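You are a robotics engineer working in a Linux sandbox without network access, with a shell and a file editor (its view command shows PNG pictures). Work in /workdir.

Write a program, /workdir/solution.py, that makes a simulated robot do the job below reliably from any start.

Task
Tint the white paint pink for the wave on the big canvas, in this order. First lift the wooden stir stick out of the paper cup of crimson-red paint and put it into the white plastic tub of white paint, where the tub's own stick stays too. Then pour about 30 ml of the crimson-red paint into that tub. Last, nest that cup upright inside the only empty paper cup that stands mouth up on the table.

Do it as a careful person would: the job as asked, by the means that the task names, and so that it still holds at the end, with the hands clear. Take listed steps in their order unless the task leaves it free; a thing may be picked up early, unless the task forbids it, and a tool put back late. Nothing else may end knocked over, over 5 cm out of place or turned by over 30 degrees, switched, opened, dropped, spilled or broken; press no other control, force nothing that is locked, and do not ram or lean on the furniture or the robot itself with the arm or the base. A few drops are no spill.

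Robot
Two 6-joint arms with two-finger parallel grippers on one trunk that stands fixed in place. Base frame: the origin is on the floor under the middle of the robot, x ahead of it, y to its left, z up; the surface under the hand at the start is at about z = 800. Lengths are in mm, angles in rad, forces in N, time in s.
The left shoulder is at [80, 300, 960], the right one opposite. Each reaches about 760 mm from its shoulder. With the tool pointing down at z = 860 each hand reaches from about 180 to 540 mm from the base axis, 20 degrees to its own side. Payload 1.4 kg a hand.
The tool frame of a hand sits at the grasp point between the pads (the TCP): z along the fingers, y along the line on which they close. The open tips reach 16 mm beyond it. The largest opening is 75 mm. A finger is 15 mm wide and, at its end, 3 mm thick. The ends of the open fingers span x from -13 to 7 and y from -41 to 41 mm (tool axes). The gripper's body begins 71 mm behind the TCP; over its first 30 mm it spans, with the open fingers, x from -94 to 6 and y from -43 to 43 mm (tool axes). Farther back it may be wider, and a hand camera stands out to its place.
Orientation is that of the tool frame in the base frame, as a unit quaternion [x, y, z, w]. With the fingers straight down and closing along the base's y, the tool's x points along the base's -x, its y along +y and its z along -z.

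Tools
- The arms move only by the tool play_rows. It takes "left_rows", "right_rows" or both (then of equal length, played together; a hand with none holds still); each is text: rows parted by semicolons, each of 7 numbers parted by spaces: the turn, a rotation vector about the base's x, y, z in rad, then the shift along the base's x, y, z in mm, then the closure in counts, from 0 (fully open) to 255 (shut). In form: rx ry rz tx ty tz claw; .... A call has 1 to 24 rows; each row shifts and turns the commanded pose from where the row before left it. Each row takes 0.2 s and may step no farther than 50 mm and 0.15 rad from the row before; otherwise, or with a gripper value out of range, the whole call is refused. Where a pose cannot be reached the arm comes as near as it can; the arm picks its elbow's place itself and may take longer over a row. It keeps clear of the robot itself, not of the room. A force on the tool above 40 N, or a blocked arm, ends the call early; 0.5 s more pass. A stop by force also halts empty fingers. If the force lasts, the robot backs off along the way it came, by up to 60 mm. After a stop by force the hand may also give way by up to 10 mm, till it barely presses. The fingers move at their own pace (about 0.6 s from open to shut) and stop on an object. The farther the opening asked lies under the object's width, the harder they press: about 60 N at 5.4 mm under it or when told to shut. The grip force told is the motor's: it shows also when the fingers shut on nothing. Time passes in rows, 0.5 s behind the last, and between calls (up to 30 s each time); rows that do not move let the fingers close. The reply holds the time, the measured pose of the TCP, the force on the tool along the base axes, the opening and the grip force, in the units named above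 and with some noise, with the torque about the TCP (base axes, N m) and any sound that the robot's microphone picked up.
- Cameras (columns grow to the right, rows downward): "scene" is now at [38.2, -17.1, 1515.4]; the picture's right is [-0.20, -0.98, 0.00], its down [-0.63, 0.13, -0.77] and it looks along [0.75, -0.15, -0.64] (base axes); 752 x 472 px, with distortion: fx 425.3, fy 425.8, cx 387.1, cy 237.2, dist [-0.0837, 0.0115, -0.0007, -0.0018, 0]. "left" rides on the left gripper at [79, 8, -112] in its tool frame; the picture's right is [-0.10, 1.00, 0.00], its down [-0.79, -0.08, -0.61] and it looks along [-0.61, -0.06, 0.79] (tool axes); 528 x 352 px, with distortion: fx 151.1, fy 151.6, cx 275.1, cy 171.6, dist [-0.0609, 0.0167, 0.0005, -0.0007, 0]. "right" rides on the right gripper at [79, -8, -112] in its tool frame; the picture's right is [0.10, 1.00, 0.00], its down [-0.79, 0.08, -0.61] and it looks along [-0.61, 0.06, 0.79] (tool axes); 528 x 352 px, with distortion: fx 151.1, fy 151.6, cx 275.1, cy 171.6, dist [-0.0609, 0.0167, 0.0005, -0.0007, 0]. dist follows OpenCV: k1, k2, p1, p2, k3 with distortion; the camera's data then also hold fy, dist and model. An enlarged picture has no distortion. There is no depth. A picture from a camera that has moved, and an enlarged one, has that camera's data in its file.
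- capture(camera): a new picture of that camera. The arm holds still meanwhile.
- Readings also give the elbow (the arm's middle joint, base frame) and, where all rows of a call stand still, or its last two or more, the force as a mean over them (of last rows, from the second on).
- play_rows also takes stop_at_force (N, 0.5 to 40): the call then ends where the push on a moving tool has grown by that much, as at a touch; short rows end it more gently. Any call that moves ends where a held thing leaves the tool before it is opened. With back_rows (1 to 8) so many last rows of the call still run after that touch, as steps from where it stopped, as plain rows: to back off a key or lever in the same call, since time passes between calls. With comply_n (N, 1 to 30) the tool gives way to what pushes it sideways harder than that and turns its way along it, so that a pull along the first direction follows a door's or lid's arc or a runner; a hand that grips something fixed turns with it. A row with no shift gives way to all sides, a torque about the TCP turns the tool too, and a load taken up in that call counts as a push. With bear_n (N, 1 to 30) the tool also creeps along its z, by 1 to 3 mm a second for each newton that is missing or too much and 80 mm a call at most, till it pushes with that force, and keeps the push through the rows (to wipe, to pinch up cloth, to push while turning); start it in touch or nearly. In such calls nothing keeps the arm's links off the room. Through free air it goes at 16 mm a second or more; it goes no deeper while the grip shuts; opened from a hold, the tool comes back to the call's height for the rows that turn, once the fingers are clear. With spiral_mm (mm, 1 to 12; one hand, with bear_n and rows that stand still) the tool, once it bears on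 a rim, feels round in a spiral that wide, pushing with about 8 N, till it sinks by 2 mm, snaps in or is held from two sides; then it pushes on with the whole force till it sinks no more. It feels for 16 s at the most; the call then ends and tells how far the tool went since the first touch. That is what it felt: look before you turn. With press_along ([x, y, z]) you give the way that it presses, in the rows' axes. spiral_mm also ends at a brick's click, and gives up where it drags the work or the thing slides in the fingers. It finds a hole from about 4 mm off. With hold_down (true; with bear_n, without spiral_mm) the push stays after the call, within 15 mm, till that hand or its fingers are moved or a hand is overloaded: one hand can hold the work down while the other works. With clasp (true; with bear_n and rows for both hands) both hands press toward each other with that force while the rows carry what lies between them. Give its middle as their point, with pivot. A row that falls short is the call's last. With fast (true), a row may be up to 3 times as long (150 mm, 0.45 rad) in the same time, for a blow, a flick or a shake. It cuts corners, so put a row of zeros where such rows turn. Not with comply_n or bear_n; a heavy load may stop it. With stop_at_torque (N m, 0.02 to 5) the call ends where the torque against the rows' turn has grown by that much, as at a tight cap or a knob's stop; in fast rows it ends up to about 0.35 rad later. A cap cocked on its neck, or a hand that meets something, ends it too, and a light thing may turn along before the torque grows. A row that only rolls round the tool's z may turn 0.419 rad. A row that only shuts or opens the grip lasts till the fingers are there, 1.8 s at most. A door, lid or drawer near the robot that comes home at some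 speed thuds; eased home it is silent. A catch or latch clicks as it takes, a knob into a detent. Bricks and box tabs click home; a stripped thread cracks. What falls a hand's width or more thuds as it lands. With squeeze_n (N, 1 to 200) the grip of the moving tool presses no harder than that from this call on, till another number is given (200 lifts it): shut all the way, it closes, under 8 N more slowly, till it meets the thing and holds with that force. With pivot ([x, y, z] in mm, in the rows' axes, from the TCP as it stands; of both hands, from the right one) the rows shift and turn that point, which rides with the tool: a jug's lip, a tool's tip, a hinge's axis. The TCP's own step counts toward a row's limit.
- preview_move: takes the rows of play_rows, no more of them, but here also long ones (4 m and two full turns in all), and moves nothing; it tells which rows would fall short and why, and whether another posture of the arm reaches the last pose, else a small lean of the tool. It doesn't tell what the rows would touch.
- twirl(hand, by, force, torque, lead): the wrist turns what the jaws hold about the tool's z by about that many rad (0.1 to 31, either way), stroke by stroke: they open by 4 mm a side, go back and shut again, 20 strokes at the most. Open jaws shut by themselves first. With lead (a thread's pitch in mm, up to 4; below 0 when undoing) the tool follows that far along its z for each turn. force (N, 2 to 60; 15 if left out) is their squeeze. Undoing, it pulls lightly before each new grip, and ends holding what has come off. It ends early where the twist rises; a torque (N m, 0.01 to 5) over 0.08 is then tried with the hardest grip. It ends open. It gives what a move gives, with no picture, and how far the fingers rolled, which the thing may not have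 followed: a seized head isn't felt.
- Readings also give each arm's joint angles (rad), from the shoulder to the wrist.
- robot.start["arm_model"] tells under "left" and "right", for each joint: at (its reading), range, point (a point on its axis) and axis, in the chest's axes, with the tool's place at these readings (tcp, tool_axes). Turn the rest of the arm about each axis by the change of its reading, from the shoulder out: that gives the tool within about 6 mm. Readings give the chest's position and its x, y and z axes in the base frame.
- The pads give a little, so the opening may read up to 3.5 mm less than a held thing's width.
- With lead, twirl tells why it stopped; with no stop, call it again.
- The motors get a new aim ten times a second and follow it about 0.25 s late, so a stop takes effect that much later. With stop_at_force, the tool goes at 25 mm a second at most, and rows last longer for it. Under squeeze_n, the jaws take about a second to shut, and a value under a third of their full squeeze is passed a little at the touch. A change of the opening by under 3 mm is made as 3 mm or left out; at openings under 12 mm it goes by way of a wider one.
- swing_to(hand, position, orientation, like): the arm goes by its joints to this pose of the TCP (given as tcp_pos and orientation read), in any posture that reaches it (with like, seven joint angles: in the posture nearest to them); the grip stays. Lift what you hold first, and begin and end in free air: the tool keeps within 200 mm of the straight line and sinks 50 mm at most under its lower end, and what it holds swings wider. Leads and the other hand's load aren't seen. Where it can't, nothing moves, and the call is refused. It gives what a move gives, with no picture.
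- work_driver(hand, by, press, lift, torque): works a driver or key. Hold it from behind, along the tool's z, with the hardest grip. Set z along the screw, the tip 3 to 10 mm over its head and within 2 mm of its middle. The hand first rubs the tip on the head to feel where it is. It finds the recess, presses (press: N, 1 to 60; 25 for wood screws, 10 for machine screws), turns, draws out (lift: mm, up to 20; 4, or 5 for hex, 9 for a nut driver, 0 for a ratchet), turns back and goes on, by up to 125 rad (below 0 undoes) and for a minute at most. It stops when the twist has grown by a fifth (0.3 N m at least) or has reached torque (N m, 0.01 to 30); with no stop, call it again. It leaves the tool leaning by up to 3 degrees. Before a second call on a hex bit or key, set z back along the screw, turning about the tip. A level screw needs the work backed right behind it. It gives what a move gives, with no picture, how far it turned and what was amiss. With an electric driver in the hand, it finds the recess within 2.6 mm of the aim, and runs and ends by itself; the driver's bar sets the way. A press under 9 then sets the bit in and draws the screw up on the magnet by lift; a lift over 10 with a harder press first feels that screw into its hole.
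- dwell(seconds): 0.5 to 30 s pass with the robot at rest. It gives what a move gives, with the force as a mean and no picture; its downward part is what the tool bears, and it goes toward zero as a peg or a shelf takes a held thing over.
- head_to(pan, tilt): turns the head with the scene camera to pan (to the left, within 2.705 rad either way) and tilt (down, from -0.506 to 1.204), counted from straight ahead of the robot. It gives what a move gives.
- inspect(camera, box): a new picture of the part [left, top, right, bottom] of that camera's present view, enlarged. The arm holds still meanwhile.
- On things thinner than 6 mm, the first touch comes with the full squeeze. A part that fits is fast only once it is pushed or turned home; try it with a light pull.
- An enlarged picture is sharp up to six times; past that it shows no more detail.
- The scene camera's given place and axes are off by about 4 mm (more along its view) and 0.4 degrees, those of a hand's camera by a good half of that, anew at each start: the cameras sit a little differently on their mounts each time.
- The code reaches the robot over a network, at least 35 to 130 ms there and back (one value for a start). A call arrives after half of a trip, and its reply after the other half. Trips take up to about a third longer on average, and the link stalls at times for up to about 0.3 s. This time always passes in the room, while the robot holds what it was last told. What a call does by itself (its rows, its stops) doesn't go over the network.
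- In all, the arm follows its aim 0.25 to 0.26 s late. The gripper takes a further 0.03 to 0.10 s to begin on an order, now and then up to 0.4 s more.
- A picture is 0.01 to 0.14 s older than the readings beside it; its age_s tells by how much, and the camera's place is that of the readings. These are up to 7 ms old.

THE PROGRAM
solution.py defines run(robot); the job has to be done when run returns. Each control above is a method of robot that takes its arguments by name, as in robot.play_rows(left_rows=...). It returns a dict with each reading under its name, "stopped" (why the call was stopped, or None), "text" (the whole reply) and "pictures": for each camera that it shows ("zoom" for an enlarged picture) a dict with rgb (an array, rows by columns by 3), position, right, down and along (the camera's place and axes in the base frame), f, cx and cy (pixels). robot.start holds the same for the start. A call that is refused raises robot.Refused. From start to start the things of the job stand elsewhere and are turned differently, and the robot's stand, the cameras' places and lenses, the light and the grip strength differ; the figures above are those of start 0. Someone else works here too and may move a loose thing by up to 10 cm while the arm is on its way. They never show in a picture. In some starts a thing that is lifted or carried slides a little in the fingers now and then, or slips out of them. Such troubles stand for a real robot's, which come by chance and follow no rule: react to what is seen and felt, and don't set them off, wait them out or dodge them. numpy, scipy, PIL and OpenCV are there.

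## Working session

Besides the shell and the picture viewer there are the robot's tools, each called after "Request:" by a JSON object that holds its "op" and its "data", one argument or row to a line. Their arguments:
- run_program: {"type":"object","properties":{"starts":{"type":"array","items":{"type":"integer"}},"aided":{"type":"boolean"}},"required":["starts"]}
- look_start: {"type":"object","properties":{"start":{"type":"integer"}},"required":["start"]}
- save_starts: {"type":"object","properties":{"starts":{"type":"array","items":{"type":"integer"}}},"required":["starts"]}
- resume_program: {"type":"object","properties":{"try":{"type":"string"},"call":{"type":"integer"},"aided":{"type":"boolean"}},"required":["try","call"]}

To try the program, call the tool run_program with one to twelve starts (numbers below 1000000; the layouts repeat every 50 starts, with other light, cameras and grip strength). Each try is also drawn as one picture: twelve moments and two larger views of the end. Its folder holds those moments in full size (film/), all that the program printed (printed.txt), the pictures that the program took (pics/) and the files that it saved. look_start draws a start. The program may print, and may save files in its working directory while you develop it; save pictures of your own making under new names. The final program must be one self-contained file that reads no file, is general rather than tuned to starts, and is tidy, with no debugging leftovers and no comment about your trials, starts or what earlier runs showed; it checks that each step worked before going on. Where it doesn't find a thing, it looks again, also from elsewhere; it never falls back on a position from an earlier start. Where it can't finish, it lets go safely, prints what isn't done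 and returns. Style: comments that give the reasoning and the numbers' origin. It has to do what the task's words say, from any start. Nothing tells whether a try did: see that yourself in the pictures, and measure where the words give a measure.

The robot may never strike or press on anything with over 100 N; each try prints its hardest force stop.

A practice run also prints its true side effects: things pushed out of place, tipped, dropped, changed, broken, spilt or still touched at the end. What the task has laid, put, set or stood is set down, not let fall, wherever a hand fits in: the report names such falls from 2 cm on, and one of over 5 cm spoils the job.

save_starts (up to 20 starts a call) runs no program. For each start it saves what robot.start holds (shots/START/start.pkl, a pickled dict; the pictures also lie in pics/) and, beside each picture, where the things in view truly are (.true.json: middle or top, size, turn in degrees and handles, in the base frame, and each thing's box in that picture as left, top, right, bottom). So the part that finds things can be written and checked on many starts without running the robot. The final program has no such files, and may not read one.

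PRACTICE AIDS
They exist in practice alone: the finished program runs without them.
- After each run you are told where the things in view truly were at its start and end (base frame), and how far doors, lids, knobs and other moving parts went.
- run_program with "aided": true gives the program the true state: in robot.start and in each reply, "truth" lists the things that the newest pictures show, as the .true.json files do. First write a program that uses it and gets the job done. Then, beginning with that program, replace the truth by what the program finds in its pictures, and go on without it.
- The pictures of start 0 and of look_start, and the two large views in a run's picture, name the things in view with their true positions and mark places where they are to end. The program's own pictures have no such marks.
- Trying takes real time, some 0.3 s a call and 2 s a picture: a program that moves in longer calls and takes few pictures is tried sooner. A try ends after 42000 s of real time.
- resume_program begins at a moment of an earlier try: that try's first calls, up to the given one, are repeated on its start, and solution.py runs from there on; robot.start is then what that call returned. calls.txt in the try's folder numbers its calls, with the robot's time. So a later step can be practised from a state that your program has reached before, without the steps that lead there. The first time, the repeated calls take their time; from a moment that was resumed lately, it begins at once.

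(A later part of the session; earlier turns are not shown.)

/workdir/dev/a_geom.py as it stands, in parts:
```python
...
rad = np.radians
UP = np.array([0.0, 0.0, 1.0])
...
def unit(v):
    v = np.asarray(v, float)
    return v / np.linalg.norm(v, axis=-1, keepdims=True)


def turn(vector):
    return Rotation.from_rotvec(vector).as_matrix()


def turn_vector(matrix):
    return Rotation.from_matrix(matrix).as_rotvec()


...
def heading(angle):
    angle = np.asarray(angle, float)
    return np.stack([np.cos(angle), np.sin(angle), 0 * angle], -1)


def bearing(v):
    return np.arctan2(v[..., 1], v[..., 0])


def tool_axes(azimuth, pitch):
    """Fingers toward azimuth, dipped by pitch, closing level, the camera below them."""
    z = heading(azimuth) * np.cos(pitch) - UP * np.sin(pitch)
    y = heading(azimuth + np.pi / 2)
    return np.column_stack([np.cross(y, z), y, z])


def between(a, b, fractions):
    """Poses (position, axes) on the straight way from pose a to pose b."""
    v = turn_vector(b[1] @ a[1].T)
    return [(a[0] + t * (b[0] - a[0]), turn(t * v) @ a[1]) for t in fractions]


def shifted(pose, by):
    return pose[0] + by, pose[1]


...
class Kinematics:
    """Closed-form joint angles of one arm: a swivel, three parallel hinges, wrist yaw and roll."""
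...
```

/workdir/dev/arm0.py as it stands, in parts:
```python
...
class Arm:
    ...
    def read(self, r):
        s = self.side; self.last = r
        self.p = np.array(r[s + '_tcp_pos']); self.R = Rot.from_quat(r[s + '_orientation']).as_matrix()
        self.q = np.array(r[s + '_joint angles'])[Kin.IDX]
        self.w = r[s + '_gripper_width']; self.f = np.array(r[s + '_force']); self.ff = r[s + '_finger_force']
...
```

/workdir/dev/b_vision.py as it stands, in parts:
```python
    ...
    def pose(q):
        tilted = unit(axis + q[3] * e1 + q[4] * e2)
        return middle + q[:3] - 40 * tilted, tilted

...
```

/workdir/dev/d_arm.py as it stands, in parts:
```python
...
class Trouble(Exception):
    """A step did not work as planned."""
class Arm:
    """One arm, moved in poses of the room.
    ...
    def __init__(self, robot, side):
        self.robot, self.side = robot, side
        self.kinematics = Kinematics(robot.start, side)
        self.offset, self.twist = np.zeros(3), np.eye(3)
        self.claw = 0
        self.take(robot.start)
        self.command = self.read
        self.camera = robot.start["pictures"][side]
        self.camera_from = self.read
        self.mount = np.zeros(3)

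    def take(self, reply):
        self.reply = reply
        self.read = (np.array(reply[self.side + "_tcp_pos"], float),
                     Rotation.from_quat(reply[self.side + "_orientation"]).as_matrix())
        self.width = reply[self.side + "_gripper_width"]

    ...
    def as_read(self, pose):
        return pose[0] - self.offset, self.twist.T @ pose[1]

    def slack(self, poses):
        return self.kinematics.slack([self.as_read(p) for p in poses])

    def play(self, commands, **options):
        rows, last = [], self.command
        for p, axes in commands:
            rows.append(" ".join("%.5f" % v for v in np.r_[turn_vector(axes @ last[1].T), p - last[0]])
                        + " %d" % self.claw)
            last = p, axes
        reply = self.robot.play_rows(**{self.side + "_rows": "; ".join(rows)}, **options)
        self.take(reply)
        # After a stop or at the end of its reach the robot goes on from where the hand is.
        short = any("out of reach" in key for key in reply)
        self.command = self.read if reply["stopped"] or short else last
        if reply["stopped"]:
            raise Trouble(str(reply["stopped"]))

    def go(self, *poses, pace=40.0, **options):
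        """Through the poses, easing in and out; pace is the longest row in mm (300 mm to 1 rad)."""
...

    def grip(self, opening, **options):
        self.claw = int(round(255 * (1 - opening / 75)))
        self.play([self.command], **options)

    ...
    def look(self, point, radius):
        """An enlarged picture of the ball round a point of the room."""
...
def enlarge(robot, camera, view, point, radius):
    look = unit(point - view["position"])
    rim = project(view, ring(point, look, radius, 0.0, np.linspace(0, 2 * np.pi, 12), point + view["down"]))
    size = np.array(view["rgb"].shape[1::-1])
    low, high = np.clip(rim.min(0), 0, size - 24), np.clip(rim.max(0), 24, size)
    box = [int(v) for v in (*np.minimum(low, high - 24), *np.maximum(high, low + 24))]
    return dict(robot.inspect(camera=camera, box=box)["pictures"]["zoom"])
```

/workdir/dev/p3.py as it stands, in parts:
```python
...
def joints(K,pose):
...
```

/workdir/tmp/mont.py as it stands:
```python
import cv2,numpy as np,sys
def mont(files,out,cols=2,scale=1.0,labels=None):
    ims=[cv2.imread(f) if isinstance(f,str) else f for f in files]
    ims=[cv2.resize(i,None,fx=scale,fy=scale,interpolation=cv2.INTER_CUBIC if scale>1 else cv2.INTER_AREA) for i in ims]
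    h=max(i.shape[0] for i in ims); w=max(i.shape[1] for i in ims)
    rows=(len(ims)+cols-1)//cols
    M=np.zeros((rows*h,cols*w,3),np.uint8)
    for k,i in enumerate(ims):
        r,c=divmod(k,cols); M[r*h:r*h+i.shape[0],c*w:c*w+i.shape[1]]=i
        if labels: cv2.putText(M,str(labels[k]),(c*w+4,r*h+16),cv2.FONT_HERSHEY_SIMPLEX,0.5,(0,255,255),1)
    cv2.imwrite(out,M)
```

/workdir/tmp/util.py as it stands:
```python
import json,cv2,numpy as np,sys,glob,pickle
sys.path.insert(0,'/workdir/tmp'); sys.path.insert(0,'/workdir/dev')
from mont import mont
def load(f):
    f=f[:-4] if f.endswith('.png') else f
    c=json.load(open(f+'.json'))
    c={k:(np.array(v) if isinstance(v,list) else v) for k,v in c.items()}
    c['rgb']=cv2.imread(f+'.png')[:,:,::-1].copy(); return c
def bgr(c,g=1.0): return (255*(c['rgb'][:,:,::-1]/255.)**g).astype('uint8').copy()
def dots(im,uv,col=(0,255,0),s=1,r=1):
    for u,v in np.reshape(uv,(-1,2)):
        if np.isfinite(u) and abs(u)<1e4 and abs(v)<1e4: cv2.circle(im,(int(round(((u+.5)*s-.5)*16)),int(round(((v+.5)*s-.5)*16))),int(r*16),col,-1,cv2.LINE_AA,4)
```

```bash
cd /workdir; head -22 runs/007_start6/printed.txt
```

```text
arr c [ 0.0  0.0  0.0] m [ 0.4  1.6  7.0] qc    0    0    0    0    0    0 | lag    5   -5  -16   15  -13   -4
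dwl c [ 0.0  0.0  0.0] m [ 0.3  1.4  7.4] qc    0    0    0    0    0    0 | lag    5   -6  -13   12  -12   -4
stp c [ 0.0  0.0  3.0] m [ 0.3  1.3  7.5] qc    0    8  -27   19    0    0 | lag    5  -13   11   -6  -11   -6
stp c [ 0.0  0.0  6.0] m [  0.1   1.6  13.4] qc    0   17  -56   40    0    0 | lag    6  -24   26  -16  -15   -3
stp c [ 0.0  0.0  9.0] m [  0.4   1.3  16.6] qc    0   27  -90   62    0    0 | lag    5  -16   10   -7  -11   -4
stp c [  0.0   0.0  12.0] m [-0.1  1.4 18.4] qc    0   41 -128   87    0    0 | lag    5  -31   45  -28  -14   -3
stp c [  0.0   0.0  15.0] m [  0.3   0.7  21.6] qc    0   59 -177  117    0    0 | lag    4  -18   18  -14  -10   -4
stp c [  0.0   0.0  12.0] m [  0.5   0.5  14.7] qc    0   41 -128   87    0    0 | lag    4    3  -17   11  -12   -4
stp c [ 0.0  0.0  9.0] m [ 0.9  0.3  3.4] qc    0   27  -90   62    0    0 | lag    4   19  -26   21  -12   -4
stp c [ 0.0  0.0  6.0] m [ 1.1 -0.1 -7.2] qc    0   17  -56   40    0    0 | lag    4   25  -16   16  -13   -4
stp c [ 0.0  0.0  3.0] m [ 1.0  0.1 -8.2] qc    0    8  -27   19    0    0 | lag    4   22  -16   16  -11   -4
stp c [ 0.0  0.0  0.0] m [  1.5   0.1 -11.1] qc    0    0    0    0    0    0 | lag    4   27  -26   21  -12   -4
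stp c [ 0.0  0.0 -3.0] m [  1.4   0.5 -15.9] qc    0   -6   25  -18    0    0 | lag    5   22  -10   12  -14   -3
stp c [ 0.0  0.0 -6.0] m [  1.1   0.4 -17.3] qc    0  -12   47  -35    0    0 | lag    4   21  -13   14  -12   -4
stp c [ 0.0  0.0 -3.0] m [  0.9   0.2 -17.0] qc    0   -6   25  -18    0    0 | lag    4   16    8   -1  -11   -4
stp c [ 0.0  0.0  0.0] m [ 1.4 -0.2 -5.9] qc    0    0    0    0    0    0 | lag    4    8    2   -4  -11   -4
stp c [ 0.8  2.9  0.0] m [ 1.7  1.4 -8.8] qc    5  -12   23  -12   -5    2 | lag    2   21  -16   10  -10   -5
stp c [ 1.6  5.8  0.0] m [  1.2   4.2 -11.2] qc   10  -23   45  -23   -9    4 | lag   -1   20  -10   12   -5   -4
stp c [ 2.3  8.7  0.0] m [  1.6   6.1 -11.0] qc   15  -34   65  -33  -14    6 | lag   -3   25  -23   21   -4   -6
stp c [  3.1  11.6   0.0] m [  2.8  10.5 -10.7] qc   20  -44   84  -43  -18    8 | lag   -0   18   -8   12   -5   -4
stp c [  3.9  14.5   0.0] m [  3.4  12.9 -11.2] qc   25  -53  102  -52  -23   11 | lag   -2   20  -10   13   -1   -5
stp c [  3.1  11.6   0.0] m [ 3.3 11.9 -6.6] qc   20  -44   84  -43  -18    8 | lag    2    9   -1    6   -5   -4
```

```bash
cd /workdir; cat > tmp/t.py <<'E'
from util import *
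from a_geom import *
src=open('dev/p3.py').read(); exec(src[:src.index('def run')])
K=Kinematics(pickle.load(open('shots/6/start.pkl','rb')),'left')
log=pickle.load(open('runs/007_start6/log.pkl','rb')); last=None
for tag,c,m,q,t in log:
    q=np.array(q)[[0,1,3,4,5,6]]; q=np.array([-q[0],q[1],q[2],q[3],q[4]-np.pi/2,-q[5]])
    qc=joints(K,c)
    if last is None: print(q,joints(K,m)); last=q
    print(tag,'moved',' '.join('%4.0f'%v for v in (q-last)*1000),'| lag',' '.join('%4.0f'%v for v in (q-qc)*1000)); last=q
E
python3 tmp/t.py
```

```text
[-0.6  1.0  0.6  0.4  0.3 -0.2] [-0.6  1.0  0.6  0.4  0.3 -0.2]
arr moved    0    0    0    0    0    0 | lag    5  -11   -4    7  -14   -5
dwl moved    0    0   -2    0    0    0 | lag    5  -11   -6    7  -14   -5
stp moved    0    2    0    2    0    0 | lag    5  -17   21  -10  -14   -5
stp moved    0    1  -24   16    0    0 | lag    5  -25   27  -14  -14   -5
stp moved    0   14  -40   24    0    0 | lag    5  -22   20  -13  -14   -5
stp moved   -2    6  -18   14    2    0 | lag    3  -29   41  -24  -12   -5
stp moved    0   24  -61   35    0    0 | lag    3  -23   28  -19  -12   -5
stp moved    0    2   16   -7    0    0 | lag    3   -3   -4    4  -12   -5
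stp moved    0    3   28  -16    0    0 | lag    3   13  -15   13  -12   -5
stp moved    0    2   29  -17    0    0 | lag    3   26  -19   19  -12   -5
stp moved    0  -16   37  -25    0    2 | lag    3   19  -12   14  -12   -3
stp moved    2   -2   14  -12    0    0 | lag    5   25  -25   21  -12   -3
stp moved    0  -12   44  -29   -2    0 | lag    5   19   -5   10  -14   -3
stp moved   -2   -7   21  -16    2    0 | lag    3   18   -7   12  -12   -3
stp moved    0   -1    0    2    0    0 | lag    3   11   16   -4  -12   -3
stp moved    0    0  -30   12    0    0 | lag    3    5   10  -10  -12   -3
stp moved    4   -2    9    0   -2    0 | lag    3   15   -4    2   -9   -5
stp moved    1   -9   21   -4    0    2 | lag   -2   17   -4    9   -4   -5
stp moved    4   -5    8   -3   -3    2 | lag   -3   23  -16   17   -3   -6
stp moved    7  -14   26  -12   -5    3 | lag   -1   19   -9   14   -3   -5
stp moved    5  -11   21  -13   -4    2 | lag   -1   17   -6   10   -2   -5
stp moved   -2    0  -10    4    2   -2 | lag    2    8    2    5   -5   -5
stp moved   -3    0   -2    0    0    0 | lag    4   -2   19   -4  -10   -3
stp moved   -2    0  -28    7    0    0 | lag    7  -13   11   -8  -14   -0
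stp moved   -5   16  -33   14    5    0 | lag    8   -8   -1   -5  -14    2
stp moved   -5   14  -28   14    4    0 | lag    7   -6   -6   -3  -15    4
stp moved   -7   11  -17   10    8   -2 | lag    5   -8    3   -5  -11    4
stp moved   -7   17  -39   19    9   -1 | lag    3   -5   -9   -0   -7    5
stp moved    1    2   35  -10    0    0 | lag   -1   11   -1    4   -2    3
stp moved    4  -12   47  -19    0    0 | lag   -2   12   20   -3    2    1
bck moved  -17 -187  269  -86   12   -6 | lag    3   23  -13   13   -5    4
fwd moved   13  164 -279   81   -8    0 | lag   -6  -11   10   -8    6   -5
bck moved  -10 -162  274  -81    5    0 | lag    6   25  -18   13   -8    4
fwd moved   10  144 -246   67   -7    0 | lag   -6  -29   38  -22    4   -5
bck moved  -13 -146  244  -65   10   -1 | lag    3   23  -20   15   -5    3
fwd moved   13  160 -270   77   -8    1 | lag   -6  -15   12  -10    6   -5
dth moved    4   35  -46   29   -6    2 | lag   -2   20  -34   19    0   -3
dth moved    2  -12   30  -17   -1    0 | lag    0    8   -4    2   -1   -3
```

```bash
cd /workdir; sed -n '1,/^def run/p' dev/p3.py | head -n -1 > dev/p4.py; cat >> dev/p4.py <<'E'
def run(robot):
    rng=np.random.default_rng(1); log=[]
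    for side,s in (('left',1),('right',-1)):
        A=Arm(robot,side); K=A.kinematics
        A.go(shifted(A.pose,100*UP))
        for c in ([520,220*s,1040],[680,220*s,1030]):
            for k in range(14):
                P=(np.array(c)+rng.uniform(-25,25,3),tool_axes(rad(-10*s+rng.uniform(-8,8)),rad(24+rng.uniform(-4,4)))@turn([0,0,rng.uniform(-.1,.1)]))
                q0=joints(K,between(A.command,P,[0.8])[0]); A.go(P,pace=12 if k else 40)
                log.append((side,joints(K,P)-q0,joints(K,P),A.reply[side+'_joint angles'],A.read[0]-P[0]))
        A.go((np.array([380,s*400,1040.]),tool_axes(rad(10*s),rad(45))))
    pickle.dump(log,open('log.pkl','wb'))
E
cat dev/a_geom.py dev/b_vision.py dev/c_space.py dev/d_arm.py dev/p4.py > solution.py
```

```text
(no output)
```

Request:
{"op": "run_program", "data": {
  "starts": [1,2,3,4]
}}

```text
start 1: the program ran to its end; ended at 110 s after 60 calls; force stops 0; side effects: none; picture: runs/008_start1/film.png
truly, at the start (base frame, mm): magenta stir stick middle [675.0, -62.0, 867.0], turned 148.0 degrees; white paint tub middle [510.0, -135.0, 854.0], turned 90.0 degrees; magenta paint cup middle [693.0, -73.0, 839.0], turned 90.0 degrees; empty paper cup middle [753.0, 132.0, 839.0], turned -169.0 degrees; white stir stick middle [507.0, -126.0, 861.0], turned 109.0 degrees; upturned paper cup middle [654.0, -178.0, 839.0], turned -50.0 degrees; airbrush middle [522.0, 42.0, 808.0], turned 179.0 degrees; airbrush trigger middle [512.0, 15.0, 811.0], slid to -0.0 (shut 0.0, open 3.0)
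truly, at the end (base frame, mm): magenta stir stick middle [675.0, -62.0, 867.0], turned 148.0 degrees; white paint tub middle [510.0, -135.0, 854.0], turned 90.0 degrees; magenta paint cup middle [693.0, -73.0, 839.0], turned 90.0 degrees; empty paper cup middle [753.0, 132.0, 839.0], turned -169.0 degrees; white stir stick middle [507.0, -126.0, 861.0], turned 109.0 degrees; upturned paper cup middle [654.0, -178.0, 839.0], turned -50.0 degrees; airbrush middle [522.0, 42.0, 808.0], turned 179.0 degrees
truly, parts that move: airbrush trigger slides from 0 (shut) to 3 (open) mm: -0 at the start, -0 to -0 on the way, -0 at the end

start 2: the program ran to its end; ended at 110 s after 60 calls; force stops 0; side effects: none; picture: runs/008_start2/film.png
truly, at the start (base frame, mm): magenta stir stick middle [675.0, -112.0, 867.0], turned 148.0 degrees; white paint tub middle [510.0, -185.0, 854.0], turned 90.0 degrees; magenta paint cup middle [693.0, -123.0, 839.0], turned 90.0 degrees; empty paper cup middle [715.0, 88.0, 839.0], turned 10.0 degrees; white stir stick middle [507.0, -176.0, 861.0], turned 109.0 degrees; upturned paper cup middle [654.0, -228.0, 839.0], turned -50.0 degrees; airbrush middle [522.0, -8.0, 808.0], turned 179.0 degrees; blue stir stick middle [758.0, -68.0, 867.0], turned -173.0 degrees
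truly, at the end (base frame, mm): magenta stir stick middle [675.0, -112.0, 867.0], turned 148.0 degrees; white paint tub middle [510.0, -185.0, 854.0], turned 90.0 degrees; magenta paint cup middle [693.0, -123.0, 839.0], turned 90.0 degrees; empty paper cup middle [715.0, 88.0, 839.0], turned 10.0 degrees; white stir stick middle [507.0, -176.0, 861.0], turned 109.0 degrees; upturned paper cup middle [654.0, -228.0, 839.0], turned -50.0 degrees

start 3: the program ran to its end; ended at 115 s after 60 calls; force stops 0; side effects: none; picture: runs/008_start3/film.png
truly, at the start (base frame, mm): magenta stir stick middle [625.0, -112.0, 867.0], turned 148.0 degrees; white paint tub middle [460.0, -185.0, 854.0], turned 90.0 degrees; magenta paint cup middle [643.0, -123.0, 839.0], turned 90.0 degrees; empty paper cup middle [759.0, 79.0, 839.0], turned -49.0 degrees; white stir stick middle [457.0, -176.0, 861.0], turned 109.0 degrees; upturned paper cup middle [604.0, -228.0, 839.0], turned -50.0 degrees; airbrush trigger middle [462.0, -35.0, 811.0], slid to -0.0 (shut 0.0, open 3.0); airbrush middle [472.0, -8.0, 808.0], turned 179.0 degrees; blue stir stick middle [708.0, -68.0, 867.0], turned -173.0 degrees; blue paint cup middle [729.0, -66.0, 839.0], turned 90.0 degrees; large wet canvas middle [800.0, -500.0, 893.0], turned 90.0 degrees
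truly, at the end (base frame, mm): magenta stir stick middle [625.0, -112.0, 867.0], turned 148.0 degrees; white paint tub middle [460.0, -185.0, 854.0], turned 90.0 degrees; magenta paint cup middle [643.0, -123.0, 839.0], turned 90.0 degrees; empty paper cup middle [759.0, 79.0, 839.0], turned -49.0 degrees; white stir stick middle [457.0, -176.0, 861.0], turned 109.0 degrees; upturned paper cup middle [604.0, -228.0, 839.0], turned -50.0 degrees; airbrush trigger middle [462.0, -35.0, 811.0], slid to -0.0 (shut 0.0, open 3.0); airbrush middle [472.0, -8.0, 808.0], turned 179.0 degrees; large wet canvas middle [800.0, -500.0, 893.0], turned 90.0 degrees
truly, parts that move: airbrush trigger slides from 0 (shut) to 3 (open) mm: -0 at the start, -0 to -0 on the way, -0 at the end

start 4: the program ran to its end; ended at 114 s after 60 calls; force stops 0; side effects: none; picture: runs/008_start4/film.png
truly, at the start (base frame, mm): magenta stir stick middle [625.0, -62.0, 867.0], turned 148.0 degrees; white paint tub middle [460.0, -135.0, 854.0], turned 90.0 degrees; magenta paint cup middle [643.0, -73.0, 839.0], turned 90.0 degrees; empty paper cup middle [731.0, 101.0, 839.0], turned -25.0 degrees; white stir stick middle [457.0, -126.0, 861.0], turned 109.0 degrees; upturned paper cup middle [604.0, -178.0, 839.0], turned -50.0 degrees; airbrush middle [472.0, 42.0, 808.0], turned 179.0 degrees; airbrush trigger middle [462.0, 15.0, 811.0], slid to -0.0 (shut 0.0, open 3.0); blue stir stick middle [708.0, -18.0, 867.0], turned -173.0 degrees; large wet canvas middle [800.0, -450.0, 893.0], turned 90.0 degrees; blue paint cup middle [729.0, -16.0, 839.0], turned 90.0 degrees
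truly, at the end (base frame, mm): magenta stir stick middle [625.0, -62.0, 867.0], turned 148.0 degrees; white paint tub middle [460.0, -135.0, 854.0], turned 90.0 degrees; magenta paint cup middle [643.0, -73.0, 839.0], turned 90.0 degrees; empty paper cup middle [731.0, 101.0, 839.0], turned -25.0 degrees; white stir stick middle [457.0, -126.0, 861.0], turned 109.0 degrees; upturned paper cup middle [604.0, -178.0, 839.0], turned -50.0 degrees; upturned paper cup middle [604.0, -722.0, 839.0], turned -50.0 degrees; large wet canvas middle [800.0, -450.0, 893.0], turned 90.0 degrees; airbrush middle [472.0, 42.0, 808.0], turned 179.0 degrees
truly, parts that move: airbrush trigger slides from 0 (shut) to 3 (open) mm: -0 at the start, -0 to -0 on the way, -0 at the end
```

```bash
cd /workdir; cat > tmp/t.py <<'E'
from util import *
np.set_printoptions(suppress=True,precision=1,linewidth=200,floatmode='fixed',sign=' ')
for f in sorted(glob.glob('runs/0*/log.pkl'))[1:]:
    log=pickle.load(open(f,'rb'))
    for side,s in (('left',1),('right',-1)):
        L=[l for l in log if l[0]==side]
        dq=np.array([l[1] for l in L]); qc=np.array([l[2] for l in L]); q=np.array([l[3] for l in L])[:,[0,1,3,4,5,6]]
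        q=np.stack([-s*q[:,0],q[:,1],q[:,2],q[:,3],s*(q[:,4]-np.pi/2),-s*q[:,5]],1); lag=(q-qc)*1000
        for sl in (slice(0,14),slice(14,28)):
            out=[]
            for i in range(6):
                p=lag[sl][dq[sl][:,i]>.004,i]; n=lag[sl][dq[sl][:,i]<-.004,i]
                out.append('%5.1f %5.1f (%3.1f)'%((np.median(n)-np.median(p))/2,(np.median(n)+np.median(p))/2,(p.std()+n.std())/2))
            print(f[5:15],side[0],' |'.join(out))
E
python3 tmp/t.py
```

```text
008_start1 l   4.7   0.3 (2.2) | 10.5   0.9 (1.8) | 10.8  -1.0 (4.0) |  8.9   2.4 (4.0) |  7.8   0.2 (3.8) |  5.2   2.4 (3.0)
008_start1 l   4.1   2.0 (1.4) | 15.0   2.0 (2.3) |  9.8  -2.5 (4.5) |  7.1   3.8 (4.8) |  3.8  -2.3 (2.8) |  4.6   4.5 (1.9)
008_start1 r   2.9  -1.7 (1.4) |  8.0   0.2 (2.9) | 10.7  -0.9 (3.8) | 11.7   1.4 (4.0) |  4.0   0.8 (2.4) |  6.9   0.2 (2.4)
008_start1 r   3.7   1.0 (1.3) | 15.5   0.9 (1.4) |  8.6  -0.5 (4.4) |  7.3   1.5 (4.1) |  4.0  -0.3 (3.0) |  6.3   0.0 (2.0)
008_start2 l   3.5  -1.6 (1.9) |  9.4  -1.3 (2.4) | 12.5  -1.0 (3.3) | 11.9   5.7 (3.4) |  4.9   5.1 (3.8) |  4.2   1.4 (2.5)
008_start2 l   3.0  -0.3 (0.7) | 15.2  -3.8 (3.6) |  6.2   1.6 (8.1) |  6.9   5.7 (5.2) |  6.3   1.9 (2.5) |  5.2   2.6 (1.5)
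008_start2 r   4.1  -2.1 (2.5) |  9.4   0.2 (2.5) |  9.7   0.8 (2.8) |  7.0   3.4 (3.0) |  5.4   3.7 (3.5) |  6.2  -2.4 (1.7)
008_start2 r   2.8  -1.0 (0.9) | 14.1   3.1 (3.5) |  6.6  -1.4 (4.1) |  4.1   2.9 (5.4) |  5.3   3.0 (2.5) |  4.5  -2.7 (1.7)
008_start3 l   4.2   1.3 (1.9) |  9.7   1.3 (2.9) |  9.7  -1.6 (4.3) |  8.3   4.3 (3.0) |  6.9  -1.1 (3.2) |  4.1   1.7 (1.2)
008_start3 l   2.9   3.0 (0.9) | 14.3   0.9 (2.9) |  9.1  -0.3 (5.7) |  7.2   4.8 (5.8) |  5.9  -5.5 (3.2) |  4.8   3.8 (2.5)
008_start3 r   3.4  -2.2 (2.3) | 10.3   2.9 (3.1) | 12.8  -2.4 (3.5) | 12.3   1.8 (3.5) |  5.7   1.5 (3.9) |  6.9  -1.5 (2.4)
008_start3 r   3.2   0.3 (1.1) | 14.0   8.2 (3.1) |  5.1 -10.2 (6.7) |  8.6   9.2 (4.0) |  4.8   1.9 (1.9) |  5.4   3.0 (2.1)
008_start4 l   2.6   0.3 (1.6) |  9.4  -1.2 (1.8) | 10.5   0.5 (2.2) |  9.4   3.1 (2.6) |  5.0   1.0 (1.9) |  3.9  -0.8 (1.4)
008_start4 l   3.9   1.6 (1.9) | 14.0  -0.5 (2.2) |  8.5   1.2 (4.6) |  4.9   0.8 (5.7) |  5.4  -2.0 (3.2) |  4.7   0.9 (1.6)
008_start4 r   4.4   1.2 (2.2) |  8.2  -1.3 (0.9) |  9.1   1.3 (2.5) |  8.2   2.0 (4.1) |  5.8   0.3 (2.4) |  5.0  -1.6 (1.8)
008_start4 r   4.8   0.2 (1.7) | 14.6   0.1 (2.6) |  8.5   3.2 (3.8) | 10.6   3.8 (3.8) |  6.1   0.3 (4.1) |  5.5  -1.0 (1.7)
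```

```bash
cd /workdir; python3 - <<'E'
s=open('dev/a_geom.py').read()
i=s.index('    def slack(self, poses):')
s=s[:i]+'''    def solve(self, poses):
        """Joint angles (pose, joint), and how far the arm could still stretch in mm."""
        p, axes = np.array([q[0] for q in poses]), np.array([q[1] for q in poses])
        w = p + axes @ self.wrist - self.swivel * [1, 1, 0]
        out = heading(bearing(w))
        across = np.cross(UP, out)
        z = axes[:, :, 2]
        dip = np.arctan2((z * out).sum(1), z[:, 2]) % (2 * np.pi)
        yaw = np.arcsin(np.clip((z * across).sum(1), -1, 1))
        flat = unit(across - z * (z * across).sum(1, keepdims=True))
        roll = np.arctan2((flat * axes[:, :, 0]).sum(1), (flat * axes[:, :, 1]).sum(1))
        r = np.hypot(w[:, 0], w[:, 1]) - self.shoulder[0] - self.link * np.sin(dip)
        h = w[:, 2] - self.shoulder[1] - self.link * np.cos(dip)
        span, a, b = np.hypot(r, h), self.upper, self.fore
        bend = np.arccos(np.clip((span ** 2 - a * a - b * b) / (2 * a * b), -1, 1))
        lean = np.arctan2(r, h) - np.arctan2(b * np.sin(bend), a + b * np.cos(bend))
        elbow = bend + self.crook
        return np.stack([bearing(w), lean, elbow, dip - lean - elbow, np.pi / 2 + yaw, roll], 1), a + b - span

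    def slack(self, poses):
        """How far each pose lies inside the arm's range in mm; 0.1 rad to a joint's end counts as 20."""
        q, stretch = self.solve(poses)
        room = np.minimum(q[:, 1:] - self.limits[:, 0], self.limits[:, 1] - q[:, 1:]).min(1)
        return np.minimum(stretch, 200 * room)

    def place(self, q):
        """The pose for six joint angles as solve counts them."""
        out, across = heading(q[0]), heading(q[0] + np.pi / 2)
        dip = q[1] + q[2] + q[3]
        w = self.swivel * [1, 1, 0] + self.shoulder[0] * out + self.shoulder[1] * UP
        for length, angle in ((self.upper, q[1]), (self.fore, q[1] + q[2] - self.crook), (self.link, dip)):
            w = w + length * (np.sin(angle) * out + np.cos(angle) * UP)
        z = np.sin(dip) * out + np.cos(dip) * UP
        axes = np.column_stack([np.cross(across, z), across, z])
        axes = axes @ turn([np.pi / 2 - q[4], 0, 0]) @ turn([0, 0, q[5]])
        return w - axes @ self.wrist, axes
'''
open('dev/a_geom.py','w').write(s)
s=open('dev/d_arm.py').read()
i=s.index('    def play(self'); j=s.index('    def grip(self')
s=s[:i]+'''    def against_friction(self, pose, before, after):
        """The command for a pose: each joint is led by its dead band, the way it has to go.

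        The bands are 90 % of what back-and-forth moves show (rad); the shoulder's grows with the
        arm's reach. Led by more, a joint would overshoot.
        """
        self.ways = np.where(np.abs(after - before) > 0.001, np.sign(after - before), self.ways)
        reach = np.linalg.norm((pose[0] - self.kinematics.swivel)[:2])
        bands = np.array([3.3, 0.02 * reach, 8.5, 7.0, 5.0, 4.7]) * 1e-3
        plain, led = self.kinematics.place(after), self.kinematics.place(after + self.ways * bands)
        return (pose[0] + led[0] - plain[0] + self.lead[0], turn(self.lead[1]) @ led[1] @ plain[1].T @ pose[1])

    def play(self, commands, **options):
        rows, last = [], self.command
        for p, axes in commands:
            rows.append(" ".join("%.5f" % v for v in np.r_[turn_vector(axes @ last[1].T), p - last[0]])
                        + " %d" % self.claw)
            last = p, axes
        reply = self.robot.play_rows(**{self.side + "_rows": "; ".join(rows)}, **options)
        self.take(reply)
        # After a stop or at the end of its reach the robot goes on from where the hand is.
        short = any("out of reach" in key for key in reply)
        self.command = self.read if reply["stopped"] or short else last
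        if reply["stopped"]:
            raise Trouble(str(reply["stopped"]))

    def go(self, *poses, pace=35.0, **options):
        """Through the poses, easing in and out; pace is the longest row in mm (300 mm to 1 rad)."""
        knots = [self.read] + [self.as_read(p) for p in poses]
        lengths = [max(np.linalg.norm(b[0] - a[0]), 300 * np.linalg.norm(turn_vector(b[1] @ a[1].T)), 1e-6)
                   for a, b in zip(knots, knots[1:])]
        ends = np.r_[0, np.cumsum(lengths)]
        calls = int(np.ceil(ends[-1] / (17 * pace)))
        count = int(np.ceil(ends[-1] / calls / pace * 1.33)) + 1
        speeds = np.minimum(1, 4 * np.minimum(np.arange(count) + 0.5, count - 0.5 - np.arange(count)) / count)
        for call in range(calls):
            way = [self.read]
            for s in (call + np.cumsum(speeds) / speeds.sum()) * ends[-1] / calls:
                i = min(np.searchsorted(ends, s, "right") - 1, len(lengths) - 1)
                way += between(knots[i], knots[i + 1], [(s - ends[i]) / lengths[i]])
            q = self.kinematics.solve(way)[0]
            self.play([self.against_friction(*step) for step in zip(way[1:], q, q[1:])], **options)

    def reach(self, *poses, within=1.5, tries=3, **options):
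        """Goes there and makes up for what is left, mostly the sag under the load, by a lasting lead."""
        for _ in range(tries):
            self.go(*poses, **options)
            poses, goal = poses[-1:], self.as_read(poses[-1])
            miss, twist = goal[0] - self.read[0], turn_vector(goal[1] @ self.read[1].T)
            if np.linalg.norm(miss) < within and np.linalg.norm(twist) < 0.008 * within:
                break
            self.lead = np.clip(self.lead[0] + 0.8 * miss, -20, 20), np.clip(self.lead[1] + 0.8 * twist, -0.06, 0.06)
        return np.linalg.norm(miss)

'''+s[j:]
s=s.replace("        self.claw = 0\n","        self.lead, self.ways = (np.zeros(3), np.zeros(3)), np.zeros(6)\n        self.claw = 0\n")
open('dev/d_arm.py','w').write(s)
E
cat > tmp/t.py <<'E'
from util import *
from a_geom import *
K=Kinematics(pickle.load(open('shots/6/start.pkl','rb')),'left')
P=(np.array([600,50,950.]),tool_axes(-.7,.5)@turn([0,0,.8])); Q=K.place(K.solve([P])[0][0]); print(Q[0]-P[0],turn_vector(Q[1]@P[1].T))
E
python3 tmp/t.py
cat > dev/p5.py <<'E'
np.set_printoptions(suppress=True,precision=1,linewidth=200)
def run(robot):
    L=Arm(robot,'left'); R=Arm(robot,'right')
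    R.look(R.pose[0]-10*R.pose[1][:,2],45)
    robot.head_to(pan=0.0,tilt=0.8)
    for a,s in((L,1),(R,-1)):
        a.go(shifted(a.pose,80*UP),(np.array([380,s*400,1040.]),tool_axes(rad(10*s),rad(45))))
    r=robot.capture(camera='scene'); t={t['name']:t for t in r['truth']}; sc=r['pictures']['scene']
    import json; json.dump(t,open('truth.json','w'))
    foot=lambda n:np.array([*t[n]['centre'][:2],800.])
    enlarge(robot,'scene',sc,foot('magenta paint cup')+55*UP,68)
    enlarge(robot,'scene',sc,foot('white paint tub')+65*UP,85)
    enlarge(robot,'scene',sc,foot('empty paper cup')+55*UP,68)
    enlarge(robot,'scene',sc,foot('magenta paint cup')+50*UP,220)
    L.look(L.pose[0]-10*L.pose[1][:,2],45)
    rng=np.random.default_rng(2); G=(np.array([660,20,990.]),tool_axes(rad(-15),rad(22))); out=[]
    L.reach(G,within=2)
    for k in range(10):
        P=shifted(G,rng.uniform(-1,1,3)*(25 if k%2 else 6)); e=[]
        for j in range(3):
            m=L.reach(P,tries=1,pace=10); e.append('%.1f'%m)
            if m<1.5: break
        out.append('>'.join(e))
    print(' '.join(out))
E
cat dev/a_geom.py dev/b_vision.py dev/c_space.py dev/d_arm.py dev/p5.py > solution.py
```

```text
[0.00000000e+00 5.68434189e-14 1.13686838e-13] [1.24429810e-16 1.27367958e-16 6.72637454e-17]
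```

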